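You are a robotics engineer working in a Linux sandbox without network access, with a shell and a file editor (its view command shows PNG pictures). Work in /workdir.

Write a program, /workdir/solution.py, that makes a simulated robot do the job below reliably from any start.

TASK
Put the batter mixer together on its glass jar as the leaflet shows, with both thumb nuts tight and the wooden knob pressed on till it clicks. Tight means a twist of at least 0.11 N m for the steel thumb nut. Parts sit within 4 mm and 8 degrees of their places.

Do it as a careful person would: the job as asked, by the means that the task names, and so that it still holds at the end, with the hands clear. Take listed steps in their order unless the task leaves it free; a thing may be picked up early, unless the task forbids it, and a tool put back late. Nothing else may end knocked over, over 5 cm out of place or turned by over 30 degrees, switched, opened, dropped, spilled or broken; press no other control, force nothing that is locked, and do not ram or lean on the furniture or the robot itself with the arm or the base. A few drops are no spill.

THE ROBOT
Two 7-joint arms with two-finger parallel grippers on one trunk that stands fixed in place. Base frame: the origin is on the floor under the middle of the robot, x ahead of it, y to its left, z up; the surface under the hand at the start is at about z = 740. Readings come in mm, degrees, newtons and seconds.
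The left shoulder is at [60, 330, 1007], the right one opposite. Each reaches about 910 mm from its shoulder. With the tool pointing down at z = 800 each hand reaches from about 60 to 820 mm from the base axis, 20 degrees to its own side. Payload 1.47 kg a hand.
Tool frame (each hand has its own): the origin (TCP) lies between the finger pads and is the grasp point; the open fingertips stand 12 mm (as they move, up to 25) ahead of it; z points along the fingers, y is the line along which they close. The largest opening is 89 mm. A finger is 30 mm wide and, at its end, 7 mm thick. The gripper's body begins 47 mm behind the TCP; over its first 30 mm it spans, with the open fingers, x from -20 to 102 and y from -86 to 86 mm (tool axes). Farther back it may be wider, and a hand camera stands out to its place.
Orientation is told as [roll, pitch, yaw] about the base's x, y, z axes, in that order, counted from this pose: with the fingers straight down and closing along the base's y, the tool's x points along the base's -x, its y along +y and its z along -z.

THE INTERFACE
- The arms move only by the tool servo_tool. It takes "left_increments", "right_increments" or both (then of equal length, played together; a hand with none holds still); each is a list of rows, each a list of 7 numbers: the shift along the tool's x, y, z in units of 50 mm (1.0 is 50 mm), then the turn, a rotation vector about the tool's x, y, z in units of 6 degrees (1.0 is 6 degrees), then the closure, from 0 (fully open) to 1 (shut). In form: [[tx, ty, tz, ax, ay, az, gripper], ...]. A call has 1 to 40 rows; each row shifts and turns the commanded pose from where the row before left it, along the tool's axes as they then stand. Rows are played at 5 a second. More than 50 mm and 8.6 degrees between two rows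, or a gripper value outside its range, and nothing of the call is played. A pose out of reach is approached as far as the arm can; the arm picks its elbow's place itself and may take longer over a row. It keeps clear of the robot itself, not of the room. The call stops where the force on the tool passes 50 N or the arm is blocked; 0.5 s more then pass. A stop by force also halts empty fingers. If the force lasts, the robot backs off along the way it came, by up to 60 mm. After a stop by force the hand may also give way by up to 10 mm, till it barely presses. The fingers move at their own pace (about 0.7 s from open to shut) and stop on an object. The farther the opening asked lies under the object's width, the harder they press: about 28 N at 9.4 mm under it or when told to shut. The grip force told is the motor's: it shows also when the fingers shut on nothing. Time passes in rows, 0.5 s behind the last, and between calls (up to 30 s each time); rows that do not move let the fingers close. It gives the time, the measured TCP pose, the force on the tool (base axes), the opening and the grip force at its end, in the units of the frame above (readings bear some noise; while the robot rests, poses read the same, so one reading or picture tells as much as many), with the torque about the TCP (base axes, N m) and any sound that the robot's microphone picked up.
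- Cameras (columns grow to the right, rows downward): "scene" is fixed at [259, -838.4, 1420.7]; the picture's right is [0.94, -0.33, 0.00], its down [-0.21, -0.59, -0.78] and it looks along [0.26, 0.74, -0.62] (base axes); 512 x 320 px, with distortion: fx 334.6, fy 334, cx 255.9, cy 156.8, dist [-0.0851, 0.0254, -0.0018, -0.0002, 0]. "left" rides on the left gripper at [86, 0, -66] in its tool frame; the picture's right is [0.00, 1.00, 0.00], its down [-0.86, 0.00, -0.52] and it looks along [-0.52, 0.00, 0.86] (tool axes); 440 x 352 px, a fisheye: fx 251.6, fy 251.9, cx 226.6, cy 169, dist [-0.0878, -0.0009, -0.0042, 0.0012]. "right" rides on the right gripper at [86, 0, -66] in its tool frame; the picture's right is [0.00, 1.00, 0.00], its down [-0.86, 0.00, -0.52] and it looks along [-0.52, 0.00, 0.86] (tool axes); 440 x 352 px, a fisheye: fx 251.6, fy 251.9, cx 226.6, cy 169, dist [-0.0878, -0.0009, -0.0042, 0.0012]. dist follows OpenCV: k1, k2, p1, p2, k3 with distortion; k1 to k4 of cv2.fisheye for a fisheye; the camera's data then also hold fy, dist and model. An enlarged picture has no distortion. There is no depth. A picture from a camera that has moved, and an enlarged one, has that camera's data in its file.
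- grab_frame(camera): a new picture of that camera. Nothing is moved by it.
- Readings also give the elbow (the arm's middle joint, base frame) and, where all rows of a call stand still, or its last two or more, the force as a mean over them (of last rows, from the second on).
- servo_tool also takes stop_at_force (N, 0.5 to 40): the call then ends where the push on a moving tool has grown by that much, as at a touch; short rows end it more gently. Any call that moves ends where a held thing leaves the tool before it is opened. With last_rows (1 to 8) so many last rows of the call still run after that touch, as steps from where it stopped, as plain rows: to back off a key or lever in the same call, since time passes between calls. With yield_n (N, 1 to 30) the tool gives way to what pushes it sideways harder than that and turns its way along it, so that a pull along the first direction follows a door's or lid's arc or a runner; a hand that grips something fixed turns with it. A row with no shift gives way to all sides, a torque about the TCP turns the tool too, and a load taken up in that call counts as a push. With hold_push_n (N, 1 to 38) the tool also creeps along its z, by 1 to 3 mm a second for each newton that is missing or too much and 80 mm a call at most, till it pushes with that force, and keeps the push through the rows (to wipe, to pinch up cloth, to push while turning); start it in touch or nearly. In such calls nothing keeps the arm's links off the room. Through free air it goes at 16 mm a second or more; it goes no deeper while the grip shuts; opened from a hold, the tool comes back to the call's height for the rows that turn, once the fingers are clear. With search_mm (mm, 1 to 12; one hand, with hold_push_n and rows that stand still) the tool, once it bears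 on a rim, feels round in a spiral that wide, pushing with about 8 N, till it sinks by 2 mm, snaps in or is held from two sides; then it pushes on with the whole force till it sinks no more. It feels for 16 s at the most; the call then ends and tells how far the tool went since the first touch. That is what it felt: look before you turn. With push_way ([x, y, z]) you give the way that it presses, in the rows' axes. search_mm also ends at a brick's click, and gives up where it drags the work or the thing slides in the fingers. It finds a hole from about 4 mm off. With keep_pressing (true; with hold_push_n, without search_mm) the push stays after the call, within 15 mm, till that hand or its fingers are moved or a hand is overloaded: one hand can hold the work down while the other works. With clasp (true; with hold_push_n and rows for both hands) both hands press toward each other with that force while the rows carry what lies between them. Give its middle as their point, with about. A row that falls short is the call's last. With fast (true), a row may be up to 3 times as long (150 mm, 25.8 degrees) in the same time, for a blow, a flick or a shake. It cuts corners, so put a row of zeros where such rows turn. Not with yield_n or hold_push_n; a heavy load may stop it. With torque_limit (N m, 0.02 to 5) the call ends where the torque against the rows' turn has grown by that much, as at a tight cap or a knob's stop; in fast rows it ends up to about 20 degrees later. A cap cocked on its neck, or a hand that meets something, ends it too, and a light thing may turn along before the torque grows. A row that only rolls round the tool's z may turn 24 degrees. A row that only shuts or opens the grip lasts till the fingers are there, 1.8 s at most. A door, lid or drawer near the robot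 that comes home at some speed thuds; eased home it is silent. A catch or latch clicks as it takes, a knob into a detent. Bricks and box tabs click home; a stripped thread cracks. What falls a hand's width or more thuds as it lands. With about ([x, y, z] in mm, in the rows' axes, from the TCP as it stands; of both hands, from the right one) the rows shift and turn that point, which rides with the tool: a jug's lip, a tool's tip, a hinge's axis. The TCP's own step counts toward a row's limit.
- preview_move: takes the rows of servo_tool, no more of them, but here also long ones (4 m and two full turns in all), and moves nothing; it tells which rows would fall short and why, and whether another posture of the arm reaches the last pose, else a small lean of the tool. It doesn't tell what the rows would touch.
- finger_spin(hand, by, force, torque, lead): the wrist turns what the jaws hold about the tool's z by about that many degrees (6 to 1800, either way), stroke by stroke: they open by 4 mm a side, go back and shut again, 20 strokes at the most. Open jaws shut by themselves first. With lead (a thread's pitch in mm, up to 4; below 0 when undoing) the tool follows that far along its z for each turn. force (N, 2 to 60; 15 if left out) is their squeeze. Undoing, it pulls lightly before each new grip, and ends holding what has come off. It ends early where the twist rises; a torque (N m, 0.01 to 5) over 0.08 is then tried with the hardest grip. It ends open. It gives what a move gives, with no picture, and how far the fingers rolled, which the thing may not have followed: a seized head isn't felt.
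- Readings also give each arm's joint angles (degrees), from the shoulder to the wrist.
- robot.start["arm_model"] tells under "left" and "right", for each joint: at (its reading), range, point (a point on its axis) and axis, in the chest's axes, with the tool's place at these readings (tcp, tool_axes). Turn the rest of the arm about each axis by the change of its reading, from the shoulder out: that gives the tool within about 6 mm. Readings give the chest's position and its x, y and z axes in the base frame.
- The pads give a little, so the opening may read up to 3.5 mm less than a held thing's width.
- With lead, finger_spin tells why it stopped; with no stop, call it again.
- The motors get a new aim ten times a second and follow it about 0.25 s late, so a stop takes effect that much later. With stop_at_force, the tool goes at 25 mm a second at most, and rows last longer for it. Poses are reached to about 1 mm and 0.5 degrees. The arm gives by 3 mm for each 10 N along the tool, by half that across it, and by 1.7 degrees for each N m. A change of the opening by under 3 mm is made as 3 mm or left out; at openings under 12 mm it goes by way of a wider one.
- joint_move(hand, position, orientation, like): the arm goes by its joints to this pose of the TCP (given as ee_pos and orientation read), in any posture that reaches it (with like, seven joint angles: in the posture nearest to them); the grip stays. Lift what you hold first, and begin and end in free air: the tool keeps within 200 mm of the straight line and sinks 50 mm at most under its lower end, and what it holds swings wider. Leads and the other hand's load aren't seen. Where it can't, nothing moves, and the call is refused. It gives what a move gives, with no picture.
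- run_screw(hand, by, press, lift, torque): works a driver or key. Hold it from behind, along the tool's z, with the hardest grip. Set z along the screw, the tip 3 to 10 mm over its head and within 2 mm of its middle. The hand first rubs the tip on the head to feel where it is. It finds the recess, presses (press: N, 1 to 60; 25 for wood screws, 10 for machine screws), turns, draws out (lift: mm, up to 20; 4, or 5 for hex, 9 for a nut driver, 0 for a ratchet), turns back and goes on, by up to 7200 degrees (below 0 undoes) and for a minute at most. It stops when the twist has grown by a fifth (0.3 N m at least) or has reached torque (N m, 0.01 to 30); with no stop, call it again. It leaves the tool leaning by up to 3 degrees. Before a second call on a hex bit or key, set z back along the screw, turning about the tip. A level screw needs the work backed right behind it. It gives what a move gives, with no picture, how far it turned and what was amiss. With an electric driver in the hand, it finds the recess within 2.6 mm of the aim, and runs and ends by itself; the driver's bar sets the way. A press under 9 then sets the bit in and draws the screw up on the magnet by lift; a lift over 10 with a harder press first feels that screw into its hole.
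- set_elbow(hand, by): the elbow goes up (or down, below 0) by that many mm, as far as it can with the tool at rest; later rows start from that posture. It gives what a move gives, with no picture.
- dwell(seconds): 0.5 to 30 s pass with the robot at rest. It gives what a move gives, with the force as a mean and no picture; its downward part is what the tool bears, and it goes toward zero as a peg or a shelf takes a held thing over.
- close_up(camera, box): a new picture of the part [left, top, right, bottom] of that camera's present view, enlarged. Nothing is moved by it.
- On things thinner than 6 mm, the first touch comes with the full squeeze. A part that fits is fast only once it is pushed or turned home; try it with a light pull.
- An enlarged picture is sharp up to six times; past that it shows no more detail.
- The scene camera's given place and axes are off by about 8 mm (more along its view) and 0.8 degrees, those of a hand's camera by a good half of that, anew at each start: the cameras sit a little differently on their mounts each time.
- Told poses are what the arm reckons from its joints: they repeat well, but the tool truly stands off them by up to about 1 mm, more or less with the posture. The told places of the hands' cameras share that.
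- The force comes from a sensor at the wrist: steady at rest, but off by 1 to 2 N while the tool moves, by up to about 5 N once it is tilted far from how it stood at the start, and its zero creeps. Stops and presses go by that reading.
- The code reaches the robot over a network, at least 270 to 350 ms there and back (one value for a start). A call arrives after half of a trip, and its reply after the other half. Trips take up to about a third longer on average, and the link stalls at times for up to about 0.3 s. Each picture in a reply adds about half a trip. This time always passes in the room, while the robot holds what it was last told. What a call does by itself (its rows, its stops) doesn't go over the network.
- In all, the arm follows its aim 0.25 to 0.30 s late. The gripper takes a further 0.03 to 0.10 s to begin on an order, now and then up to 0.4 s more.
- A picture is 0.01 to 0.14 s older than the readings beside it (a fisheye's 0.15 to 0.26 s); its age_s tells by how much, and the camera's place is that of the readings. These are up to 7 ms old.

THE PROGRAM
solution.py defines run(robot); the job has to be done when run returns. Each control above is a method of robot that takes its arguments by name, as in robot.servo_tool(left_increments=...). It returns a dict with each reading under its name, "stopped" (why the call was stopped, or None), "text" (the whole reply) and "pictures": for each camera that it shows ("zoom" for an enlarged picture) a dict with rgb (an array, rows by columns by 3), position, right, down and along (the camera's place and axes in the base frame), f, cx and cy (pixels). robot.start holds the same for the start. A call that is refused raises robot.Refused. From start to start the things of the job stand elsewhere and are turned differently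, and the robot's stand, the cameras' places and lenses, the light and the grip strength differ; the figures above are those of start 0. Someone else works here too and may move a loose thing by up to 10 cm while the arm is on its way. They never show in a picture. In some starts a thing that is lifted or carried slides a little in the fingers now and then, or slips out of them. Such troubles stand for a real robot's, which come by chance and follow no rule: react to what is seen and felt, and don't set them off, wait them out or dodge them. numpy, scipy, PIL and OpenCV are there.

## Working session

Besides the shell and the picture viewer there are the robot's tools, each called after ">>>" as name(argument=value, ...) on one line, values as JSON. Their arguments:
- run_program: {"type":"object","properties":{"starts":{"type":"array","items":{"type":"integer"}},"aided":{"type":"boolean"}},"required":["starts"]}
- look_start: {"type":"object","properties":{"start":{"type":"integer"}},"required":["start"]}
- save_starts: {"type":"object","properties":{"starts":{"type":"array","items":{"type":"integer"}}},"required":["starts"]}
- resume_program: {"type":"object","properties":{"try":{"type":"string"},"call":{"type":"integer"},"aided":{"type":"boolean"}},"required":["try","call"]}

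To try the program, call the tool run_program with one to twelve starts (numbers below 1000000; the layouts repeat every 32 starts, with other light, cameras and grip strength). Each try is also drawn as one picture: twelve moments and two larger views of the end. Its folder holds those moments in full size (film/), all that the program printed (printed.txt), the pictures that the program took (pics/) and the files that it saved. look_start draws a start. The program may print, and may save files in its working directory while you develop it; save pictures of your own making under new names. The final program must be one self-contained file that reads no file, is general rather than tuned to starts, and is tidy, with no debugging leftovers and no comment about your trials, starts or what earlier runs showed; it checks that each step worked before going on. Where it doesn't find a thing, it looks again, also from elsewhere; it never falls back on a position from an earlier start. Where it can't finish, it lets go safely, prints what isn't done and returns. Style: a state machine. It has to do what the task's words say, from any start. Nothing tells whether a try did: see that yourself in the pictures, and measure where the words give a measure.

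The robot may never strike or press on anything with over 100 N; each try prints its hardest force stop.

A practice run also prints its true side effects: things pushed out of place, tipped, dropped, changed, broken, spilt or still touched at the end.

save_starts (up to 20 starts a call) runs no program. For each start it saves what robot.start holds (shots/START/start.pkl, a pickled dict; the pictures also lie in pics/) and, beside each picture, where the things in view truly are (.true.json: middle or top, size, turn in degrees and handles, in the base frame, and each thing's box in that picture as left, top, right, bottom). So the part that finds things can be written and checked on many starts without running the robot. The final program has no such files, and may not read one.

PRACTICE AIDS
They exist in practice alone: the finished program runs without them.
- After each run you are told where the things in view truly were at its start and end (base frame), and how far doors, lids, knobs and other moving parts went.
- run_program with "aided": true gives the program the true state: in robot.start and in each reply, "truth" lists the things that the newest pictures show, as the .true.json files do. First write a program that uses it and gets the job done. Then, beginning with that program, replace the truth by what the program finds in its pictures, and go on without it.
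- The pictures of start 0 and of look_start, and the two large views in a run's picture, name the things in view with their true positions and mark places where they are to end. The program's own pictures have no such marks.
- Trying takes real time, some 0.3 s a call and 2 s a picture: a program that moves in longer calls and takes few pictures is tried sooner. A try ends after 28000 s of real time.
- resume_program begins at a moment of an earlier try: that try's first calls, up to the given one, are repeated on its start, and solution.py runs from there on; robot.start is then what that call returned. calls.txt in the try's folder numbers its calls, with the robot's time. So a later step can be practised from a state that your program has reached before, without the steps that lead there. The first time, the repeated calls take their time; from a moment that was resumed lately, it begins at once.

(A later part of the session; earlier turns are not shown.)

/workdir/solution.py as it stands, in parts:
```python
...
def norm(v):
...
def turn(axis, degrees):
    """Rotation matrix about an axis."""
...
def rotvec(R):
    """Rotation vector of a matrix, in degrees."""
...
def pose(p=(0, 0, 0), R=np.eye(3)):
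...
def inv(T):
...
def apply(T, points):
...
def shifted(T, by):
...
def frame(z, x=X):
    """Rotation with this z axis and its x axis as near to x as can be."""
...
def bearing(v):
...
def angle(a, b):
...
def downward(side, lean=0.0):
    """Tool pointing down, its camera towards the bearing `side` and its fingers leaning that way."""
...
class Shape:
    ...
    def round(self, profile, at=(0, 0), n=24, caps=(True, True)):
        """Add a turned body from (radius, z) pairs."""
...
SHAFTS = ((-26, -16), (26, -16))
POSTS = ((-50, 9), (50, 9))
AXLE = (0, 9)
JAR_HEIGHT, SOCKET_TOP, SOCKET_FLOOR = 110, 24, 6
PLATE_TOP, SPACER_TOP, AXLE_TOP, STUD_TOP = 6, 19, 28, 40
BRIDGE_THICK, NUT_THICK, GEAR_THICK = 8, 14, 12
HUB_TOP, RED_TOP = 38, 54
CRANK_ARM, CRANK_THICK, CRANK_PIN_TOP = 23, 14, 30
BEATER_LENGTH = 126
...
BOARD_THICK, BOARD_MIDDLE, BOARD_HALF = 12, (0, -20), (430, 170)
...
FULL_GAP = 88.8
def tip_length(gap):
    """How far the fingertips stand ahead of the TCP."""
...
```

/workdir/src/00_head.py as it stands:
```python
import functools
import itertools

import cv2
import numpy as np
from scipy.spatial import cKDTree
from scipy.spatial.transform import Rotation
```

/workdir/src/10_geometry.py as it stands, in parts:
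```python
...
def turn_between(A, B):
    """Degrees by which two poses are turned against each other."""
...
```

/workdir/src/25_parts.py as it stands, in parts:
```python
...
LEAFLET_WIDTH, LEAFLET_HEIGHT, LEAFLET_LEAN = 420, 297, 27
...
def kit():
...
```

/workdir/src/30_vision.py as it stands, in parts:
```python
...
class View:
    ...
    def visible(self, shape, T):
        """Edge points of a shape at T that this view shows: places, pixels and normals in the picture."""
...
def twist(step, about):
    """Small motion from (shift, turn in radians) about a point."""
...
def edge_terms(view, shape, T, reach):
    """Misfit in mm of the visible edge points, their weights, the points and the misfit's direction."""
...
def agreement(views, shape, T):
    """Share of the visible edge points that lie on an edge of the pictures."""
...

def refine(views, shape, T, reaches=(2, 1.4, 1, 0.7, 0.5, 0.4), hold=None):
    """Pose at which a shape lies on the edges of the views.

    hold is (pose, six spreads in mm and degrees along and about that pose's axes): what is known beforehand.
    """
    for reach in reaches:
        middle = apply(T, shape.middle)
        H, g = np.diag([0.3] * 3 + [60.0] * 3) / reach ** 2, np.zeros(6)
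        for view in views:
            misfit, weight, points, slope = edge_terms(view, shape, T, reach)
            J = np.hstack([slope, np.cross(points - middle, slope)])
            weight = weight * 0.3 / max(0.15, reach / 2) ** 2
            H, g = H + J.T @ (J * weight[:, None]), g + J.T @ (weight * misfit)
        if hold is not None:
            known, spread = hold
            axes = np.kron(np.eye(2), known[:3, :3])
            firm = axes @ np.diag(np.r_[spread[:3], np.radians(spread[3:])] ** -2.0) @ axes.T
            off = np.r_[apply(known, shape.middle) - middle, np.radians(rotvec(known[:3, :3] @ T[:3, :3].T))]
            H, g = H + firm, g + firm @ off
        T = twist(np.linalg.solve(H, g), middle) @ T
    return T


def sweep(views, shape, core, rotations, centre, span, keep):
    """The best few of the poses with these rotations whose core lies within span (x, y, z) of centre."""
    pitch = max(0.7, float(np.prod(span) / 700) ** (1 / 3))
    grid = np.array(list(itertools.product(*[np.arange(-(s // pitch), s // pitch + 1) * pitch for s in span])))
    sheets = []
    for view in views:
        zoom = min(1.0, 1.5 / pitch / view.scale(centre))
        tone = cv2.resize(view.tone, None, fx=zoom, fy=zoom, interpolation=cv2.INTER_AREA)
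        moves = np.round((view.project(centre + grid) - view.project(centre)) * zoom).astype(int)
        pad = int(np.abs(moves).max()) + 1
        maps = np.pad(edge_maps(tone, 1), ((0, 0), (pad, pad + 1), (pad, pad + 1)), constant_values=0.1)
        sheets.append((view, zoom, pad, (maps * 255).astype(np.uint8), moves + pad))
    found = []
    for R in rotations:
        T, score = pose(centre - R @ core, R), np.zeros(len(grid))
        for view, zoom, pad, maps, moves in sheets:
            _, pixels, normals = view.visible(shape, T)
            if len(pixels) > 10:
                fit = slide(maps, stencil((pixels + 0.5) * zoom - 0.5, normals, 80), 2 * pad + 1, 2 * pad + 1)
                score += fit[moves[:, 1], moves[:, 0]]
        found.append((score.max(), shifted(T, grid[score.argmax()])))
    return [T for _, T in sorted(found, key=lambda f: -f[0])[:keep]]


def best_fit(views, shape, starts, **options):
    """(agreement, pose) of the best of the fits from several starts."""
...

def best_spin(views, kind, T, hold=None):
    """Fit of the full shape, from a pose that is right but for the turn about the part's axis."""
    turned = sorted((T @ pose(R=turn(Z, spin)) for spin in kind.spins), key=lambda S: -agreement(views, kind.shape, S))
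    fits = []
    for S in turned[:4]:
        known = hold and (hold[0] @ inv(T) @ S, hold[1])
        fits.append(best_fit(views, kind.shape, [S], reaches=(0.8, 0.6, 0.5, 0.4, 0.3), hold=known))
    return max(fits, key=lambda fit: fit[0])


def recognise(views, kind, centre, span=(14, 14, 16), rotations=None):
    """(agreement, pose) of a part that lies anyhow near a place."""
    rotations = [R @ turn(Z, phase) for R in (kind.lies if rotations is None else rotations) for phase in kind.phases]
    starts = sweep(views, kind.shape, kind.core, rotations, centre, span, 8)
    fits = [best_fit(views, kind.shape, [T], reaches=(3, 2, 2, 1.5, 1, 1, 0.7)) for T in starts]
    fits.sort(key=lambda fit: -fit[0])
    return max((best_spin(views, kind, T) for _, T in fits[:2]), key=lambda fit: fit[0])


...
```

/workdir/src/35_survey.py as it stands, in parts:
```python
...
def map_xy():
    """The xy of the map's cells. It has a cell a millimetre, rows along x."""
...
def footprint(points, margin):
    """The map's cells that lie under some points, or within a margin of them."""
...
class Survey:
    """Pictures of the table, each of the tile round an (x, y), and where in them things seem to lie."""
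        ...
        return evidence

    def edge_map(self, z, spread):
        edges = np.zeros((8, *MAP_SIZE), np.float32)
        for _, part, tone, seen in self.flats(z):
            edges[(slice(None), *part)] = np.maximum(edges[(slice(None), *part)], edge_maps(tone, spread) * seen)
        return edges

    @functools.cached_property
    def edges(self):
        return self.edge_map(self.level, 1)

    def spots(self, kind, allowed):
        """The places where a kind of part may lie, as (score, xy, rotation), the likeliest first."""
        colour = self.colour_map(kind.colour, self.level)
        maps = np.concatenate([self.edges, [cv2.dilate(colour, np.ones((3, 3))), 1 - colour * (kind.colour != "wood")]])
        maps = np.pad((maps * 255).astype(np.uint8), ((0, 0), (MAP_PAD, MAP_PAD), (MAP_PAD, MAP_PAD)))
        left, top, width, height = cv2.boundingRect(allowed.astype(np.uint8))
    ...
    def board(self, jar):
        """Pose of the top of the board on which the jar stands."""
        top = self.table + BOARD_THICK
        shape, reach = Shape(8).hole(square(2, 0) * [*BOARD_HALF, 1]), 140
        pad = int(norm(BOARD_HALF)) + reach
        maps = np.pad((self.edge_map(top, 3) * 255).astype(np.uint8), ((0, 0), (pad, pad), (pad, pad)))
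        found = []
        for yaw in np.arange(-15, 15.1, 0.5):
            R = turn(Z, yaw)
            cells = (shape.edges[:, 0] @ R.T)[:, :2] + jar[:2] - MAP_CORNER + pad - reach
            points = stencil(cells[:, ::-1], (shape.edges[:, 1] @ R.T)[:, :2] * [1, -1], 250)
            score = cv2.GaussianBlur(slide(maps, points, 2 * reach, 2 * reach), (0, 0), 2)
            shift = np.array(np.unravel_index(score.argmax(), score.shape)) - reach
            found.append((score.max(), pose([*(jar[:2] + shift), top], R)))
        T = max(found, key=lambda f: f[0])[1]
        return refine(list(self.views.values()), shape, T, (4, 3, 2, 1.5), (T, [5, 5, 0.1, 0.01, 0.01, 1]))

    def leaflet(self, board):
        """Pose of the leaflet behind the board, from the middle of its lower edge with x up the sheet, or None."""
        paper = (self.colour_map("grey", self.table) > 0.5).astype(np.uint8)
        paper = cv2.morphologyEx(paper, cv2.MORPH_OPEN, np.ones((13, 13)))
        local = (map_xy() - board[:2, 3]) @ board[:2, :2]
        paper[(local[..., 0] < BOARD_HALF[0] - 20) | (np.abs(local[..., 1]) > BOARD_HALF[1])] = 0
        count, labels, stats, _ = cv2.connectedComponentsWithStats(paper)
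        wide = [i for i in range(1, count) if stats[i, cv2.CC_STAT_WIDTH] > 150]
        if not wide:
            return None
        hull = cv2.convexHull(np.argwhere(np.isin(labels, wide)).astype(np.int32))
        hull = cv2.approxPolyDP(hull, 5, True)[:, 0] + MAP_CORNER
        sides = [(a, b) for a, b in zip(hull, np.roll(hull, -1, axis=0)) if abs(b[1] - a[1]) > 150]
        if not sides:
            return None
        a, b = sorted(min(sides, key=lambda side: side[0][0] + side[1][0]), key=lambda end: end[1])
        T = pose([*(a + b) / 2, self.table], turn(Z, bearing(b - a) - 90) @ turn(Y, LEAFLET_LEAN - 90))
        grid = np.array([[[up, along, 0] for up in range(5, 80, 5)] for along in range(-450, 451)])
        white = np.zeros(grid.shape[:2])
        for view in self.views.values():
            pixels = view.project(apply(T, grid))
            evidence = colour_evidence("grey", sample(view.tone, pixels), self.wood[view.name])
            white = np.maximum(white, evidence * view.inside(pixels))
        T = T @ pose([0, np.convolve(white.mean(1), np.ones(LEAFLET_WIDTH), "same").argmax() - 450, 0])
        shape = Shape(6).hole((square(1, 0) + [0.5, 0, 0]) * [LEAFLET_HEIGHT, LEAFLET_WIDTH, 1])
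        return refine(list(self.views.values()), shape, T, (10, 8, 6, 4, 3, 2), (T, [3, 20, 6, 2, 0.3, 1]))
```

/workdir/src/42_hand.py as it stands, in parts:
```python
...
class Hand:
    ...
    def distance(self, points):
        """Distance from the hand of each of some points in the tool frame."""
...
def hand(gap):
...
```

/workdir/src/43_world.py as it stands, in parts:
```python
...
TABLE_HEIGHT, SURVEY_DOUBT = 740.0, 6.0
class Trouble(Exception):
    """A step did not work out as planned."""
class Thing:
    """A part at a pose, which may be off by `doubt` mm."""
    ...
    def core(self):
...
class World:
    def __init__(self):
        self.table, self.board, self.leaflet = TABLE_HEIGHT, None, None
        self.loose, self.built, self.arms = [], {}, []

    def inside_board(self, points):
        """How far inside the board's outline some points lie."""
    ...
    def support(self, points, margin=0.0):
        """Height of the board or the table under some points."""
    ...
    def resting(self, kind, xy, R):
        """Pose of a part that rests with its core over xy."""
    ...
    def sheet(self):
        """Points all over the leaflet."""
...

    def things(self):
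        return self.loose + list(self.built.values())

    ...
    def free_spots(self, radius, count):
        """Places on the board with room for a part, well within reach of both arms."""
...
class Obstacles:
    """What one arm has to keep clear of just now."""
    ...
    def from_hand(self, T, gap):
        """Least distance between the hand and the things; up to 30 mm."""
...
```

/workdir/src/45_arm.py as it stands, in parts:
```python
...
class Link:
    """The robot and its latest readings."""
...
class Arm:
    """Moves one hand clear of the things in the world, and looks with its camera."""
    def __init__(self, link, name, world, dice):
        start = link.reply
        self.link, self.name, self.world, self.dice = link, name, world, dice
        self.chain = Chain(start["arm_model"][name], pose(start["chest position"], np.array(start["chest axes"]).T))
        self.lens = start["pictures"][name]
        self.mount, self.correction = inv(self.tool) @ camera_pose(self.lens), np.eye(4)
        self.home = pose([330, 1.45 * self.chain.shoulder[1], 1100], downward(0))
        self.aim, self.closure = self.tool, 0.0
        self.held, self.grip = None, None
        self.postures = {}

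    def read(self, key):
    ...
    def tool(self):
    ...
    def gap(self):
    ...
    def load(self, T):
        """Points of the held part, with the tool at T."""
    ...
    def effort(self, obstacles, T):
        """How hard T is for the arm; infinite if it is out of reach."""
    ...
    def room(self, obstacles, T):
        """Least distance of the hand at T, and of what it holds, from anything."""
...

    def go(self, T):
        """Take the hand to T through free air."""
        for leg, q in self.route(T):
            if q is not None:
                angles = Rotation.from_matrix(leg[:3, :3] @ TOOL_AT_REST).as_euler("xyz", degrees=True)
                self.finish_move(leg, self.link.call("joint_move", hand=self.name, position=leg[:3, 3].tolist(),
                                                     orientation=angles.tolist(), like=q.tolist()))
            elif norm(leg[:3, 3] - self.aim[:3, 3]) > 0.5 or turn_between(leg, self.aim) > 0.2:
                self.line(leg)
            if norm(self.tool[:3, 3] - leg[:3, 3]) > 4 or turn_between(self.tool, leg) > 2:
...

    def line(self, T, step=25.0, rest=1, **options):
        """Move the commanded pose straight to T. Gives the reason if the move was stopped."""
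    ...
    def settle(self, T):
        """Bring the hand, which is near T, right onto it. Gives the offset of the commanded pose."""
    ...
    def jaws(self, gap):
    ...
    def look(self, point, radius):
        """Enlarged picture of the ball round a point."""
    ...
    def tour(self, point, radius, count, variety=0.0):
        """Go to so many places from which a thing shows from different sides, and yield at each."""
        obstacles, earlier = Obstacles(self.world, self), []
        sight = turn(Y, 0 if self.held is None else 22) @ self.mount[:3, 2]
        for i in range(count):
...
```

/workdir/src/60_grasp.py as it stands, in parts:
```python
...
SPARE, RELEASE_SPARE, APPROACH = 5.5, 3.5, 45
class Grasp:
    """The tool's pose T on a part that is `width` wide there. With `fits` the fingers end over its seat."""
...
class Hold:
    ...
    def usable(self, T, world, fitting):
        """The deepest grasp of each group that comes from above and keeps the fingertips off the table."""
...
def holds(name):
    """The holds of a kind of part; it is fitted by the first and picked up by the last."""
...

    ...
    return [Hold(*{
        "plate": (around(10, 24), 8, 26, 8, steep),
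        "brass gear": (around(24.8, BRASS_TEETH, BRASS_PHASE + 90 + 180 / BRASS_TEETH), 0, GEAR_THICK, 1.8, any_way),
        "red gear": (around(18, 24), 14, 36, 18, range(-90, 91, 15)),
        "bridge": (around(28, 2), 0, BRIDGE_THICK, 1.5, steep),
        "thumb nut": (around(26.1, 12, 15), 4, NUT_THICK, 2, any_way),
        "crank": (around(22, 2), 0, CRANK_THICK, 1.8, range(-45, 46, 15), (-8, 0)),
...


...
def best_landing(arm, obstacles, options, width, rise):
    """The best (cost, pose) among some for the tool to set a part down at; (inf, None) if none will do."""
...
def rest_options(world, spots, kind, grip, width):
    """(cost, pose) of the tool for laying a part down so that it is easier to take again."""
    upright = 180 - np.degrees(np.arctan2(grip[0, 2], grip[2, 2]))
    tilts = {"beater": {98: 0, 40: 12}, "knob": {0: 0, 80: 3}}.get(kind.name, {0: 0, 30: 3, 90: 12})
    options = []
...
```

```bash
cd /workdir && python3 - <<'EOF'
p='/workdir/src/30_vision.py';s=open(p).read()
i=s.index('def refine(');j=s.index('def sweep(')
s=s[:i]+'''class Prior:
    """What is known of a pose T beforehand: six spreads, in mm and degrees, along and about the axes of `about`."""

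    def __init__(self, T, spread, about=None):
        self.T, self.spread, self.about = T, np.array(spread, float), T if about is None else about

    def terms(self, T):
        """Firmness of the prior, and the motion about its point that would bring T onto it."""
        axes, point, move = np.kron(np.eye(2), self.about[:3, :3]), self.about[:3, 3], self.T @ inv(T)
        firm = axes @ np.diag(np.r_[self.spread[:3], np.radians(self.spread[3:])] ** -2.0) @ axes.T
        return firm, np.r_[apply(move, point) - point, np.radians(rotvec(move[:3, :3]))]


def refine(views, shape, T, reaches=(2, 1.4, 1, 0.7, 0.5, 0.4), prior=None):
    """Pose at which a shape lies on the edges of the views."""
    for reach in reaches:
        pivot = apply(T, shape.middle) if prior is None else prior.about[:3, 3]
        H, g = np.diag([0.3] * 3 + [60.0] * 3) / reach ** 2, np.zeros(6)
        for view in views:
            misfit, weight, points, slope = edge_terms(view, shape, T, reach)
            J = np.hstack([slope, np.cross(points - pivot, slope)])
            weight = weight * 0.3 / max(0.15, reach / 2) ** 2
            H, g = H + J.T @ (J * weight[:, None]), g + J.T @ (weight * misfit)
        if prior is not None:
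            firm, off = prior.terms(T)
            H, g = H + firm, g + firm @ off
        T = twist(np.linalg.solve(H, g), pivot) @ T
    return T


'''+s[j:]
i=s.index('def best_spin(');j=s.index('def recognise(')
s=s[:i]+'''def best_spin(views, kind, T):
    """Fit from a pose that is right but for the turn about the part's axis."""
    turned = [T @ pose(R=turn(Z, spin)) for spin in kind.spins]
    turned.sort(key=lambda S: -agreement(views, kind.shape, S))
    return best_fit(views, kind.shape, turned[:4], reaches=(0.8, 0.6, 0.5, 0.4, 0.3))


def track(views, kind, prior, reach=2.0, spins=(0,)):
    """(agreement, pose) of a part that is within `reach` of where it is expected."""
    starts = [prior.T @ pose(R=turn(Z, spin)) for spin in spins]
    return best_fit(views, kind.shape, starts, reaches=np.geomspace(reach, 0.35, 7), prior=prior)


'''+s[j:]
open(p,'w').write(s)
p='/workdir/src/35_survey.py';s=open(p).read()
s=s.replace("(T, [5, 5, 0.1, 0.01, 0.01, 1]))","Prior(T, [5, 5, 0.1, 0.01, 0.01, 1]))").replace("(T, [3, 20, 6, 2, 0.3, 1]))","Prior(T, [3, 20, 6, 2, 0.3, 1]))")
open(p,'w').write(s)
p='/workdir/src/60_grasp.py';s=open(p).read()
s=s.replace('{98: 0, 40: 12}','{98: 0, 70: 6, 50: 12}')
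open(p,'w').write(s)
EOF
cat > src/70_job.py <<'EOF'
# ---------------------------------------------------------------- the job

class Step:
    """One step of the leaflet: a part goes on the point `at` of the part named `on`.

    height: where it ends over the jar's foot. rise: from how far above that it is lowered.
    spins: the turns at which it fits. socket: the point of it that goes on.
    """

    def __init__(self, label, kind, on, at, height, rise, spins, socket=(0, 0)):
        self.label, self.kind, self.on, self.at = label, kind, on, at
        self.height, self.rise, self.spins, self.socket = height, rise, spins, socket


DECK = JAR_HEIGHT + PLATE_TOP
QUARTERS = (0, 90, 180, 270)
STEPS = [
    *[Step(f"beater {i + 1}", "beater", "jar", (*at, SOCKET_TOP), SOCKET_FLOOR, 116, QUARTERS)
      for i, at in enumerate(SHAFTS)],
    Step("plate", "plate", "jar", (0, 0, JAR_HEIGHT), JAR_HEIGHT, 38, (0,)),
    *[Step(f"brass gear {i + 1}", "brass gear", f"beater {i + 1}", (0, 0, BEATER_LENGTH - 6), DECK, 26, QUARTERS)
      for i in range(2)],
    Step("red gear", "red gear", "plate", (*AXLE, AXLE_TOP), DECK, 32, QUARTERS),
    Step("bridge", "bridge", "plate", (*AXLE, STUD_TOP), JAR_HEIGHT + SPACER_TOP, 51, (0, 180)),
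    *[Step(f"thumb nut {i + 1}", "thumb nut", "plate", (*at, STUD_TOP), JAR_HEIGHT + SPACER_TOP + BRIDGE_THICK, 24,
           range(0, 360, 30)) for i, at in enumerate(POSTS)],
    Step("crank", "crank", "red gear", (0, 0, RED_TOP - 3), DECK + HUB_TOP, 26, (-90,), (-CRANK_ARM, 0)),
    Step("knob", "knob", "crank", (CRANK_ARM, 0, CRANK_PIN_TOP), DECK + HUB_TOP + CRANK_THICK, 26, range(0, 360, 15)),
]
TILES = {"left": (500, 250, 0), "right": (-500, -250)}
SURVEY_SHIFTS = ((0, 0), (-70, 90), (20, -90))
GOOD_FIT, MOST_TROUBLES = 0.42, 10


class Lost(Trouble):
    """Something is not where it was thought to be."""


class Job:
    """The state machine. Each state is a method that returns the next one."""

    def __init__(self, robot):
        self.link, self.world, dice = Link(robot), World(), np.random.default_rng(0)
        self.arms = self.world.arms = [Arm(self.link, name, self.world, dice) for name in ("left", "right")]
        self.todo, self.troubles = list(STEPS), 0
        self.surveys, self.calibrated, self.refuted = 0, set(), []
        self.part = self.arm = self.grasp = self.onward = None

    def run(self):
        state = self.survey
        while state is not None:
            state = self.advance(state)

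    def advance(self, state):
        try:
            return state()
        except Trouble as trouble:
            return self.recover(trouble)

    @property
    def step(self):
        return self.todo[0]

    def use(self, arm):
        """Get the other arm out of the way."""
        for other in self.arms:
            if other is not arm and norm(other.tool[:3, 3] - other.home[:3, 3]) > 10:
                other.go(other.home)
        return arm

    def nearest_arm(self, thing):
        return min(self.arms, key=lambda arm: norm((thing.core - arm.chain.shoulder)[:2]))

    # -- finding things

    def survey(self):
        """Photograph the whole table and take stock of what lies on it."""
        shift, views = SURVEY_SHIFTS[self.surveys % len(SURVEY_SHIFTS)], {}
        self.surveys += 1
        for arm in self.arms:
            self.use(arm)
            arm.closure *= arm.held is not None
            for row, y in enumerate(TILES[arm.name]):
                for x in (265, 515, 765)[::1 - 2 * (row % 2)]:
                    eye = np.array([np.clip(x + shift[0], 400, 600), np.clip(y + shift[1], -450, 450), 1160.0])
                    R = downward(0, 16 + np.degrees(np.arctan2(x - eye[0], 400)))
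                    arm.go(pose(eye - R @ arm.mount[:3, 3], R))
                    views[x, y] = arm.look(np.array([x, y, self.world.table + 20]), 155)
        self.take_stock(Survey(views, self.world.table))
        return self.calibrate

    def likeliest(self, survey, kind, allowed, count):
        spots = [(score * 0.6 ** sum(name == kind.name and norm(xy - at) < 15 for name, at in self.refuted), xy, R)
                 for score, xy, R in itertools.islice(survey.spots(kind, allowed), count + len(self.refuted))]
        return sorted(spots, key=lambda spot: -spot[0])[:count]

    def take_stock(self, survey):
        world, xy = self.world, map_xy()
        allowed = (np.abs(xy[..., 0] - 520) < 280) & (np.abs(xy[..., 1]) < 450)
        if len(world.built) < 2:
            _, at, R = self.likeliest(survey, kit()["jar"], allowed, 1)[0]
            world.built["jar"] = Thing(kit()["jar"], pose([*at, world.table + BOARD_THICK], R), SURVEY_DOUBT)
        if world.board is None:
            world.board = survey.board(world.built["jar"].core)
            world.set_leaflet(survey.leaflet(world.board))
        allowed = (world.inside_board(xy) > -160) & ((xy - world.board[:2, 3]) @ world.board[:2, 0] > -230)
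        if world.leaflet is not None:
            allowed &= ~footprint(np.vstack([world.sheet, world.sheet + [400, 0, 0]]), 8)
        allowed &= ~footprint(world.built["jar"].cloud, 4)
        wanted = collections.Counter([step.kind for step in self.todo] + ["stand"] * 2)
        wanted.subtract(arm.held.kind.name for arm in self.arms if arm.held is not None)
        world.loose = [thing for thing in world.loose if thing.kind.name == "rails"]
        for name, kind in kit().items():
            for score, at, R in self.likeliest(survey, kind, allowed, wanted[name]) if wanted[name] > 0 else ():
                if score > (0.66 if name == "stand" else 0.15):
                    world.loose.append(Thing(kind, world.resting(kind, at, R), SURVEY_DOUBT))
                    allowed &= ~footprint(world.loose[-1].cloud, 6)

    def calibrate(self):
        """Find out how each hand's camera sits on its mount, from a flat part seen from all sides."""
        for arm in self.arms:
            if arm.name in self.calibrated:
                continue
            flat = [thing for thing in self.world.loose if thing.kind.name in ("plate", "bridge")]
            if not flat:
                raise Lost("neither the plate nor the bridge was found")
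            thing = min(flat, key=lambda thing: norm((thing.core - arm.chain.shoulder)[:2]))
            kind, views, seen = thing.kind, [], []
            for _ in self.use(arm).tour(thing.core, kind.radius, 8, variety=1.0):
                view = arm.look(thing.core, kind.radius + 20)
                score, T = recognise([view], kind, thing.core, (18, 18, 0))
                if score > GOOD_FIT:
                    views.append(view)
                    seen.append(T)
            if len(views) < 5:
                self.refute(thing)
            correction, T, stray = calibrate(views, kind, seen)
            if stray > 1.2 or agreement(views, kind.shape, T) < GOOD_FIT:
                raise Lost(f"the {arm.name} camera's views of the {kind.name} do not agree")
            arm.correction = correction
            self.calibrated.add(arm.name)
            self.measured(thing, T)
        return self.choose

    def refute(self, thing):
        self.refuted.append((thing.kind.name, thing.core[:2]))
        raise Lost(f"the {thing.kind.name} is not where it seemed to be")

    def measured(self, thing, T):
        """Take note of a loose part's pose from a close look."""
        if thing.kind.name == "knob":
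            T = pose(T[:3, 3], frame(T[:3, 2], Z if abs(T[2, 2]) < 0.99 else X))
        thing.T, thing.doubt = T, 0.0
        on_rails = thing.kind.name == "bridge" and T[2, 3] - self.world.support(T[:3, 3]) > 5
        if on_rails and all(other.kind.name != "rails" for other in self.world.loose):
            self.world.loose.append(Thing(kit()["rails"], T))

    def choose(self):
        """Decide what to work on."""
        if not self.todo:
            return self.finish
        for arm in self.arms:
            if arm.held is not None:
                self.arm, self.part = arm, arm.held
                return self.onward
        parts = [thing for thing in self.world.loose if thing.kind.name == self.step.kind]
        if not parts:
            raise Lost(f"no {self.step.kind} was found")
        self.part = parts[0] if self.part not in parts else self.part
        return self.find

    def find(self):
        """Measure the part, and the things close beside it, from two sides."""
        part, arm = self.part, self.use(self.nearest_arm(self.part))
        tree = cKDTree(part.cloud)
        views = {thing: [] for thing in self.world.loose
                 if thing is part or thing.doubt and tree.query(thing.cloud)[0].min() < 35}
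        arm.closure = 0.0
        for _ in arm.tour(part.core, part.kind.radius, 2):
            for thing in views:
                views[thing].append(arm.look(thing.core, thing.kind.radius + 18))
        for thing in views:
            score, T = recognise(views[thing], thing.kind, thing.core)
            if score > GOOD_FIT:
                self.measured(thing, T)
            elif thing is part:
                self.refute(part)
        return self.plan

    def inspect(self, arm, label, prior):
        """Measure the mixer as far as it is built, and one part of it closely. Gives how well that part fits."""
        built = self.world.built
        base = built.get("plate", built["jar"])
        focus = built[label] if built[label] is not base else None
        wide, close = [], []
        for _ in self.use(arm).tour(apply(built["jar"].T, [0, 0, DECK if "plate" in built else 70]), 80, 2):
            wide.append(arm.look(apply(base.T, [0, 0, 10 if "plate" in built else 60]), 88))
            if focus is not None:
                close.append(arm.look(*self.showing(focus)))
        score, T = track(wide, base.kind, Prior(base.T, (5, 5, 3, 1, 1, 5)), 3 + base.doubt)
        if score < GOOD_FIT:
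            score, T = recognise(wide, base.kind, base.core)
        if score < GOOD_FIT:
            raise Lost(f"the {base.kind.name} is not where it was")
        move = T @ inv(base.T)
        for thing in built.values():
            thing.T, thing.doubt = move @ thing.T, 0.0
        if focus is not None:
            score, focus.T = track(close, focus.kind, Prior(focus.T, prior), 2.5, (0, -8, 8))
        return score

    def showing(self, thing):
        """Middle and radius of what shows of a part of the mixer."""
        if thing.kind.name == "beater" and "plate" in self.world.built:
            return apply(thing.T, [0, 0, BEATER_LENGTH - 8]), 20
        return thing.core, thing.kind.radius + 8

    # -- planning

    def goals(self, step):
        """The poses at which the step's part may end."""
        anchor = self.world.built[step.on].T
        place = [*apply(anchor, step.at)[:2], self.world.built["jar"].T[2, 3] + step.height]
        return [pose(place, turn(Z, bearing(anchor[:3, 0]) + spin)) @ pose([*-np.array(step.socket), 0])
                for spin in step.spins]

    def fitting(self, arm, obstacles, grip, width):
        """(cost, pose) of the tool for fitting the part with this grip."""
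        if self.step.kind == "thumb nut" and (angle(grip[:3, 2], -Z) > 6 or abs(grip[0, 3]) > 4):
            return np.inf, None
        options = [(0, goal @ inv(grip)) for goal in self.goals(self.step)]
        return best_landing(arm, obstacles, options, width, self.step.rise)

    def parking(self, arm, obstacles, spots, grip, width):
        """(cost, pose) of the tool for laying the part down with this grip."""
        return best_landing(arm, obstacles, rest_options(self.world, spots, self.part.kind, grip, width), width, 30)

    def shaft_grasp(self, arm):
        """(cost, grasp) with which an arm can stand a beater in its socket."""
        obstacles, hold = Obstacles(self.world, None, self.part), holds("beater")[0]
        grasps = [grasp for grasp in hold.usable(self.goals(self.step)[0], self.world, True) if grasp.T[1, 1] > 0.9]
        return min(((grasp.cost + self.fitting(arm, obstacles, inv(grasp.T), grasp.width)[0], grasp)
                    for grasp in grasps), key=lambda option: option[0])

    def other(self, arm):
        return self.arms[1 - self.arms.index(arm)]

    def plan(self):
        """Choose the arm and the grasp. A part that no grasp takes to its place is first laid down elsewhere."""
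        part, world = self.part, self.world
        obstacles, hold = Obstacles(world, None, part), holds(part.kind.name)[-1]
        if part.kind.name == "beater":
            costs = {arm: self.shaft_grasp(self.other(arm))[0] for arm in self.arms}
            plan, self.onward = plan_pick(world, self.arms, part, hold, lambda arm, _: costs[arm], False), self.hand_over
        else:
            plan, self.onward = plan_pick(world, self.arms, part, hold, lambda arm, grasp: self.fitting(
                arm, obstacles, inv(grasp.T), grasp.width)[0], True), self.fit
        if plan is None:
            spots = world.free_spots(part.kind.radius, 3)
            plan, self.onward = plan_pick(world, self.arms, part, hold, lambda arm, grasp: self.parking(
                arm, obstacles, spots, inv(grasp.T), grasp.width)[0], False), self.park
        if plan is None:
            self.part = None
            world.loose.append(world.loose.pop(world.loose.index(part)))
            raise Trouble(f"no grasp reaches the {part.kind.name}")
        _, self.arm, self.grasp = plan
        return self.pick

    # -- handling

    def take(self, arm, grasp, prior):
        """From just before the part: look once more, slide the open jaws over it and shut them."""
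        part = self.part
        view = arm.look(part.core, part.kind.radius + 10)
        score, T = track([view], part.kind, Prior(part.T, prior, pose(part.core)), 3.0)
        if score < 0.8 * GOOD_FIT:
            raise Lost(f"the {part.kind.name} has been moved")
        part.T = T
        offset = arm.settle(T @ grasp.T @ pose([0, 0, 10 - APPROACH]))
        if arm.line(offset @ T @ grasp.T, step=3, stop_at_force=6) and norm((inv(arm.tool) @ T @ grasp.T)[:3, 3]) > 2:
            arm.line(arm.tool @ pose([0, 0, -APPROACH]), step=10)
            raise Lost(f"the fingers met something beside the {part.kind.name}")
        arm.jaws(0)
        if not -5 < arm.gap - grasp.width < 3:
            arm.jaws(max(grasp.width, arm.gap) + 2 * SPARE)
            arm.line(arm.tool @ pose([0, 0, -APPROACH]), step=10)
            raise Trouble(f"the jaws did not get hold of the {part.kind.name}")
        arm.held, arm.grip, arm.width = part, inv(arm.tool) @ T, grasp.width

    def check_grip(self, arm):
        """Measure how the part sits in the jaws."""
        if arm.gap < arm.width - 5:
            self.lose(arm)
        kind, expected = arm.held.kind, arm.tool @ arm.grip
        pads = arm.tool @ pose([0, 0, tip_length(arm.gap) - 6])
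        view = arm.look(apply(expected, kind.core), kind.radius + 10)
        score, T = track([view], kind, Prior(expected, (0.7, 0.5, 0.4, 0.7, 1.5, 2), pads))
        if score < GOOD_FIT:
            raise Trouble(f"the {kind.name} does not sit in the jaws as it should")
        arm.grip = inv(arm.tool) @ T

    def lose(self, arm):
        name, arm.held = arm.held.kind.name, None
        raise Lost(f"the {name} slipped out of the fingers")

    def pick(self):
        arm, grasp, part = self.use(self.arm), self.grasp, self.part
        arm.go(part.T @ grasp.T @ pose([0, 0, -APPROACH]), grasp.width + 2 * SPARE)
        self.take(arm, grasp, (2, 2, 0.5, 1, 1, 2))
        self.world.loose.remove(part)
        arm.line(shifted(arm.aim, 45 * Z), step=8)
        self.check_grip(arm)
        return self.onward

    def meeting(self, giver, taker, grasp):
        """Pose of the beater, and the taker's grasp on it, at which it can pass from hand to hand."""
        obstacles, options = Obstacles(self.world, None), []
        side = bearing(taker.chain.shoulder - giver.chain.shoulder)
        places = [(cost / 3 + (z - 900) / 60, [*spot, z]) for cost, spot in self.world.free_spots(60, 3)
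                  for z in (900, 960, 1040)]
        for (cost, place), swing, tilt, quarter in itertools.product(places, (0, -30, 30), (35, 50), QUARTERS):
            axis = turn(Z, side + swing) @ turn(Y, tilt) @ Z
            R = frame(axis, -Z) @ frame(Z, giver.grip[2, :3]).T
            T, turned = pose(place - R @ [0, 0, 80], R), pose(R=turn(Z, quarter)) @ grasp.T
            apart = hand(giver.gap + 20).distance(apply(giver.grip @ turned, hand(24).points)).min()
            if apart > 12:
                options.append((cost + abs(swing) / 40 + max(0, 30 - apart) / 10, T, turned))
        found = []
        for cost, T, turned in sorted(options, key=lambda option: option[0])[:80]:
            hands = ((giver, T @ inv(giver.grip)), (taker, T @ turned))
            if all(arm.room(obstacles, S) > 25 for arm, S in hands):
                cost += sum(arm.effort(obstacles, S @ pose([0, 0, -back])) for arm, S in hands for back in (0, 60)) / 2
                found.append((cost + giver.dice.random(), T, Grasp(turned, grasp.width, 0, True)))
        cost, T, grasp = min(found, key=lambda option: option[0], default=(np.inf, None, None))
        if cost == np.inf:
            raise Trouble("the hands find no place to meet")
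        return T, grasp

    def hand_over(self):
        """Pass the beater to the other hand, which takes it by the end of its shaft."""
        giver, taker, part = self.arm, self.other(self.arm), self.part
        T, grasp = self.meeting(giver, taker, self.shaft_grasp(taker)[1])
        self.use(giver).go(T @ inv(giver.grip))
        self.check_grip(giver)
        part.T = giver.tool @ giver.grip
        taker.go(part.T @ grasp.T @ pose([0, 0, -APPROACH]), 24)
        self.take(taker, grasp, (1.5, 1.5, 1.5, 1, 1, 1))
        giver.held = None
        giver.jaws(giver.gap + 22)
        giver.line(giver.aim @ pose([0, 0, -70]), step=10)
        self.arm, self.onward = self.use(taker), self.fit
        self.check_grip(taker)
        return self.fit

    def lower(self, arm, T):
        """Lower the hand gently to a little under T. Gives how far over T it stopped."""
        if arm.aim[2, 3] - T[2, 3] > 50 and arm.line(shifted(T, 25 * Z), step=4, rest=0, stop_at_force=5):
            return arm.aim[2, 3] - T[2, 3]
        arm.line(shifted(T, -1.2 * Z), step=1.5, stop_at_force=5)
        return arm.tool[2, 3] - T[2, 3]

    def release(self, arm):
        part, arm.held = arm.held, None
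        part.T = arm.tool @ arm.grip
        arm.jaws(max(arm.width + 2 * RELEASE_SPARE, 15))
        arm.line(arm.aim @ pose([0, 0, -APPROACH]), step=6)

    def park(self):
        """Lay the part down on the board, where it can be taken again."""
        arm, part = self.use(self.arm), self.part
        spots = self.world.free_spots(part.kind.radius, 3)
        _, T = self.parking(arm, Obstacles(self.world, None), spots, arm.grip, arm.width)
        if T is None:
            raise Trouble(f"there is no room to lay the {part.kind.name} down")
        rest = T @ arm.grip
        arm.go(shifted(T, 30 * Z))
        self.check_grip(arm)
        if self.lower(arm, shifted(rest @ inv(arm.grip), Z)) > 5:
            arm.line(shifted(arm.aim, 30 * Z), step=8)
            raise Lost(f"something is in the way of the {part.kind.name}")
        self.release(arm)
        part.doubt = SURVEY_DOUBT
        self.world.loose.insert(0, part)
        return self.find

    def fit(self):
        """Put the part in its place."""
        arm, step = self.arm, self.step
        self.inspect(arm, step.on, (1.5, 1.5, 0.5, 1.5, 1.5, 10))
        _, T = self.fitting(arm, Obstacles(self.world, None), arm.grip, arm.width)
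        if T is None:
            self.onward = self.park
            return self.park
        goal = T @ arm.grip
        arm.go(shifted(T, step.rise * Z))
        self.check_grip(arm)
        T = goal @ inv(arm.grip)
        offset = arm.settle(shifted(T, (step.rise - 2) * Z))
        short = self.lower(arm, offset @ T)
        if step.kind == "thumb nut":
            return self.tighten
        if short > (16 if step.kind == "knob" else 2):
            arm.line(shifted(T, step.rise * Z), step=6)
            raise Trouble(f"the {step.kind} stuck {short:.0f} mm over its place")
        self.release(arm)
        self.world.built[step.label] = self.part
        return self.press if step.kind == "knob" else self.check

    def tighten(self):
        return None

    def press(self):
        return None

    def check(self):
        """See that the part sits in its place."""
        step, part = self.step, self.part
        goal = min(self.goals(step), key=lambda goal: turn_between(goal, part.T))
        part.T = part.T @ inv(goal) @ self.goals(step)[0]
        self.arm.closure = 0.0
        score = self.inspect(self.arm, step.label, (3, 3, 4, 4, 4, 10))
        goal = self.goals(step)[0]
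        off, lean = norm(part.core - apply(goal, part.kind.core)), angle(part.T[:3, 2], Z)
        if score < 0.6 * GOOD_FIT or off > 3 or lean > 5:
            raise Trouble(f"the {step.kind} does not sit right")
        print(f"{step.label}: in place")
        self.todo.pop(0)
        self.troubles = 0
        return self.choose

    # -- endings

    def recover(self, trouble):
        print(f"{self.step.label if self.todo else 'end'}: {trouble}")
        self.troubles += 1
        if self.troubles > MOST_TROUBLES:
            return None
        return self.survey if isinstance(trouble, Lost) or len(self.calibrated) < 2 else self.choose

    def finish(self):
        self.use(None)


def run(robot):
    Job(robot).run()
EOF
python3 - <<'EOF'
p='/workdir/src/00_head.py';s=open(p).read();open(p,'w').write('import collections\n'+s)
p='/workdir/src/43_world.py';s=open(p).read()
i=s.index('    @functools.cached_property\n    def sheet');j=s.index('    def things(')
s=s[:i]+'''    def set_leaflet(self, T):
        if T is not None:
            ups, alongs = np.linspace(0, LEAFLET_HEIGHT, 34), np.linspace(-0.5, 0.5, 48) * LEAFLET_WIDTH
            self.sheet = apply(T, [[up, along, 0] for up in ups for along in alongs])

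'''+s[j:]
s=s.replace("self.table, self.board, self.leaflet = TABLE_HEIGHT, None, None","self.table, self.board, self.sheet = TABLE_HEIGHT, None, np.zeros((0, 3))")
open(p,'w').write(s)
p='/workdir/src/70_job.py';s=open(p).read()
s=s.replace("if world.leaflet is not None:","if len(world.sheet):")
s=s.replace("            arm.closure *= arm.held is not None\n","").replace("arm.go(pose(eye - R @ arm.mount[:3, 3], R))","arm.go(pose(eye - R @ arm.mount[:3, 3], R), FULL_GAP)")
s=s.replace("        arm.closure = 0.0\n","").replace("        self.arm.closure = 0.0\n","")
open(p,'w').write(s)
p='/workdir/src/45_arm.py';s=open(p).read()
s=s.replace('''    def go(self, T):
        """Take the hand to T through free air."""
''','''    def go(self, T, gap=None):
        """Take the hand to T through free air; empty jaws are first set to a gap."""
        if self.held is None and gap is not None and abs(self.gap - gap) > 3:
            self.jaws(gap)
''').replace("self.held, self.grip = None, None","self.held, self.grip, self.width = None, None, 0.0")
s=s.replace('''        obstacles, earlier = Obstacles(self.world, self), []
''','''        if self.held is None and self.gap < FULL_GAP - 3:
            self.jaws(FULL_GAP)
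        obstacles, earlier = Obstacles(self.world, self), []
''')
open(p,'w').write(s)
EOF
cat > dev/debug.py <<'EOF'


# ======== dev layer
import pickle, os, time, sys, traceback, json
np.set_printoptions(precision=2, suppress=True, linewidth=200)
CFG = json.load(open('/workdir/dev/cfg.json'))
N = dict(calls=0, fit=0, t0=time.time())
JOB = [None]
def log(*a): print(*a, flush=True)
_call = Link.call
def call(self, control, **kw):
    try: s = _call(self, control, **kw)
    finally: N['calls'] += 1
    r = self.reply
    snd = r.get('sound') or r.get('sounds')
    extra = {k: v for k, v in kw.items() if 'increments' not in k and k not in ('position', 'orientation', 'like', 'box', 'camera')}
    if s or control not in ('servo_tool', 'close_up') or extra or 'ound' in r['text']:
        h = kw.get('hand') or ('left' if 'left_increments' in kw else 'right')
        log(f"   #{N['calls']} {control} {h} {extra} pos {np.array(r[h+'_ee_pos'])} F {np.array(r[h+'_force'])} M {np.array(r[h+'_wrist_torque'])} gap {r[h+'_finger_gap']} stop={s}",
            [l for l in r['text'].split('\n') if 'ound' in l or 'olled' in l])
    if CFG.get('text') and control in CFG['text']: log(r['text'])
    r.pop('sound', None)
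    return s
Link.call = call
def overlay(tag, views, kind, T, a):
    N['fit'] += 1
    ims = []
    for v in views[:3]:
        im = v.rgb.copy()
        for u in v.visible(kind.shape, T)[1]: im[int(round(u[1])), int(round(u[0]))] = (255, 0, 0) if 'red' not in kind.name else (0, 255, 255)
        ims.append(cv2.resize(im, (440, 440)))
    os.makedirs('fit', exist_ok=True)
    cv2.imwrite(f"fit/{N['fit']:03d}.jpg", np.hstack(ims)[:, :, ::-1], [1, 92])
def wrap_fit(f):
    def g(views, kind, x, *a, **k):
        t = time.time(); score, T = f(views, kind, x, *a, **k)
        who = sys._getframe(1).f_code.co_name
        overlay(who, views, kind, T, score)
        d = ''
        if isinstance(x, Prior):
            A = x.about[:3, :3]; d = f" d {(apply(T, kind.core) - apply(x.T, kind.core)) @ A} r {rotvec(T[:3, :3] @ x.T[:3, :3].T) @ A}"
        log(f"  fit{N['fit']} {who} {views[0].name[0]} {kind.name} a={score:.2f} core {apply(T, kind.core)} tilt {angle(T[:3, 2], Z):.1f} yaw {bearing(T[:3, 0]):.1f}{d}")
        if CFG.get('keep', 1): pickle.dump((f.__name__, who, [(v.name, dict(rgb=cv2.imencode('.png', v.rgb)[1], **v.lens), v.told, v.camera, [(NAMES.get(id(s), 'finger'), at) for s, at in v.screens]) for v in views], kind.name, x if not isinstance(x, Prior) else (x.T, x.spread, x.about), a, k, score, T), open(f"fit/{N['fit']:03d}.pkl", 'wb'))
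        return score, T
    return g
NAMES = {id(k.shape): n for n, k in kit().items()}
recognise, track = wrap_fit(recognise), wrap_fit(track)
_cal = calibrate
def calibrate(views, kind, seen):
    D, T, s = _cal(views, kind, seen); log('  calibrated', len(views), D[:3, 3], rotvec(D[:3, :3]), T[:3, 3], 'stray %.2f' % s, 'a=%.2f' % agreement(views, kind.shape, T)); return D, T, s
_pp = plan_pick
def plan_pick(world, arms, thing, *a):
    t = time.time(); p = _pp(world, arms, thing, *a)
    if p: T = thing.T @ p[2].T; log(f"  plan {p[1].name} cost {p[0]:.1f} gcost {p[2].cost:.1f} tilt {angle(T[:3, 2], -Z):.0f} side {bearing(T[:3, 0]):.0f} pitch {angle(p[2].T[:3, 2], -Z):.0f} g {p[2].T[:3, 3]} room {Obstacles(world, None, thing).from_hand(T, p[2].width + 2 * SPARE):.1f} {time.time() - t:.1f}s")
    else: log(f'  plan none {time.time() - t:.1f}s')
    return p
_ts = Job.take_stock
def take_stock(self, survey):
    pickle.dump({t: (v.name, dict(rgb=cv2.imencode('.png', v.rgb)[1], **v.lens), v.told, v.camera, []) for t, v in survey.views.items()}, open(f'survey{self.surveys}.pkl', 'wb'))
    _ts(self, survey)
    log('  stock', '; '.join(f'{t.kind.name} {t.core[0]:.0f},{t.core[1]:.0f}' for t in self.world.things()), 'board', self.world.board[:3, 3], 'leaf', len(self.world.sheet) and self.world.sheet[24])
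Job.take_stock = take_stock
class P(pickle.Pickler):
    def persistent_id(self, o):
        if isinstance(o, Kind): return ('kind', o.name)
        if isinstance(o, Step): return ('step', o.label)
        if isinstance(o, Link): return ('link', 0)
        if isinstance(o, Job): return ('job', 0)
        if isinstance(o, type) and globals().get(o.__name__) is o: return ('cls', o.__name__)
class U(pickle.Unpickler):
    def persistent_load(self, i):
        return {'kind': lambda: kit()[i[1]], 'step': lambda: [s for s in STEPS if s.label == i[1]][0], 'link': lambda: JOB[0].link, 'job': lambda: JOB[0], 'cls': lambda: globals()[i[1]]}[i[0]]()
_adv = Job.advance
def advance(self, state):
    name = state.__name__; label = self.todo[0].label if self.todo else 'end'
    log(f"== #{N['calls']} t={self.link.reply['time_s']:.0f} real={time.time() - N['t0']:.0f} {label}: {name}")
    os.makedirs('state', exist_ok=True)
    keep = [a.postures for a in self.arms]
    for a in self.arms: a.postures = {}
    with open(f"state/{N['calls']}_{name}.pkl", 'wb') as f: P(f).dump((name, dict(self.__dict__), {k: v for k, v in self.link.reply.items() if k != 'pictures'}, N['fit']))
    for a, k in zip(self.arms, keep): a.postures = k
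    if CFG.get('stop') in (f'{label}:{name}', label): return None
    if CFG.get('hook') and CFG['hook'][0] == f'{label}:{name}':
        exec(open(CFG['hook'][1]).read(), globals()); return hook(self)
    return _adv(self, state)
Job.advance = advance
_rec = Job.recover
def recover(self, t):
    N['troubles'] = N.get('troubles', 0) + 1
    log('!! ', [f.name for f in traceback.extract_tb(t.__traceback__)][1:], t)
    if N['troubles'] > CFG.get('troubles', 99): return None
    return _rec(self, t)
Job.recover = recover
def run(robot):
    if CFG.get('resume'):
        job = JOB[0] = Job.__new__(Job); job.link = Link(robot)
        name, d, reply, N['fit'] = U(open(CFG['resume'], 'rb')).load()
        job.__dict__.update(d); job.link.reply = {**reply, **robot.start}
        N['calls'] = int(os.path.basename(CFG['resume']).split('_')[0])
        state = getattr(job, CFG.get('state') or name)
        while state is not None: state = job.advance(state)
    else:
        JOB[0] = Job(robot); JOB[0].run()
EOF
cat > build.sh <<'EOF'
#!/bin/bash
# ./build.sh '{"stop":"plate"}'  -> dev build;  ./build.sh final -> clean build
cd /workdir
if [ "$1" = final ]; then cat src/*.py > solution.py; else echo "${1:-{\}}" > dev/cfg.json; cat src/*.py dev/debug.py > solution.py; fi
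python3 -m py_compile solution.py && rm -rf __pycache__ && wc -l solution.py
EOF
chmod +x build.sh; ./build.sh '{"stop":"plate","troubles":2}'; python3 - <<'EOF'
exec(open('/workdir/dev/load.py').read())
for n in 'beater','plate','brass gear','red gear','bridge','thumb nut','crank','knob':
    t=time.time();H=holds(n);print(n,[len(h.grasps) for h in H],len(kit()[n].cloud),'%.1f'%(time.time()-t))
s=pickle.load(open('/workdir/shots/0/start.pkl','rb'));print(list(s.keys()))
EOF
```

```text
1912 solution.py
beater [1236, 1632] 550 0.3
plate [12720] 1085 0.6
brass gear [24500] 316 1.2
red gear [31584] 936 1.5
bridge [888] 320 0.0
thumb nut [20652] 180 1.0
crank [1378] 339 0.1
knob [41304] 528 2.1
['stopped', 'text', 'time_s', 'left_ee_pos', 'left_orientation', 'left_force', 'left_wrist_torque', 'left_finger_gap', 'left_gripper_force', 'left_joint angles', 'left_elbow', 'right_ee_pos', 'right_orientation', 'right_force', 'right_wrist_torque', 'right_finger_gap', 'right_gripper_force', 'right_joint angles', 'right_elbow', 'chest position', 'chest axes', 'pictures', 'arm_model']
```

>>> run_program(starts=[0])

```text
start 0: the program ran to its end; ended at 100 s after 57 calls; force stops 0; side effects: none; picture: runs/009_start0/film.png
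truly, at the start (base frame, mm): wire beater middle [600.0, 112.0, 771.0], turned -89.0 degrees; wire beater middle [661.0, 49.0, 771.0], turned -81.0 degrees; cream gear plate middle [454.0, 204.0, 775.0], turned 150.0 degrees; small brass gear middle [629.0, -327.0, 758.0], turned 141.0 degrees; small brass gear middle [610.0, -276.0, 758.0], turned 177.0 degrees; large red gear middle [580.0, -392.0, 779.0], turned -116.0 degrees; green bridge middle [570.0, -280.0, 764.0], turned -90.0 degrees; green crank middle [396.0, 2.0, 767.0], turned -178.0 degrees; steel thumb nut middle [548.0, -495.0, 759.0], turned 65.0 degrees; steel thumb nut middle [684.0, -435.0, 759.0], turned -1.0 degrees; wooden crank knob middle [488.0, -345.0, 764.0], turned 107.0 degrees; glass mixer jar middle [565.0, -80.0, 807.0], turned -90.0 degrees; oak parts board middle [545.0, -80.0, 754.0], turned -90.0 degrees
truly, at the end (base frame, mm): wire beater middle [600.0, 112.0, 771.0], turned -89.0 degrees; wire beater middle [661.0, 49.0, 771.0], turned -81.0 degrees; cream gear plate middle [454.0, 204.0, 775.0], turned 150.0 degrees; small brass gear middle [629.0, -327.0, 758.0], turned 141.0 degrees; small brass gear middle [610.0, -276.0, 758.0], turned 177.0 degrees; large red gear middle [580.0, -392.0, 779.0], turned -116.0 degrees; green bridge middle [570.0, -280.0, 764.0], turned -90.0 degrees; green crank middle [396.0, 2.0, 767.0], turned -178.0 degrees; steel thumb nut middle [548.0, -495.0, 759.0], turned 65.0 degrees; steel thumb nut middle [684.0, -435.0, 759.0], turned -1.0 degrees; wooden crank knob middle [488.0, -345.0, 764.0], turned 107.0 degrees
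== #0 t=0 real=0 beater 1: survey
   #2 joint_move right {'hand': 'right'} pos [ 329.3 -778.3 1100.1] F [0.  0.1 0.2] M [-0.01  0.01  0.  ] gap 88.8 stop=None []
   #4 joint_move left {'hand': 'left'} pos [ 310.8  448.3 1098.4] F [ 0.3 -0.3 -0.4] M [0.04 0.05 0.  ] gap 88.8 stop=None []
!!  ['survey', 'go', 'route'] the left arm does not reach there
beater 1: the left arm does not reach there
== #19 t=31 real=28 beater 1: survey
!!  ['survey', 'go', 'route'] the right arm does not reach there
beater 1: the right arm does not reach there
== #44 t=77 real=66 beater 1: survey
!!  ['survey', 'go', 'route'] the left arm does not reach there
```

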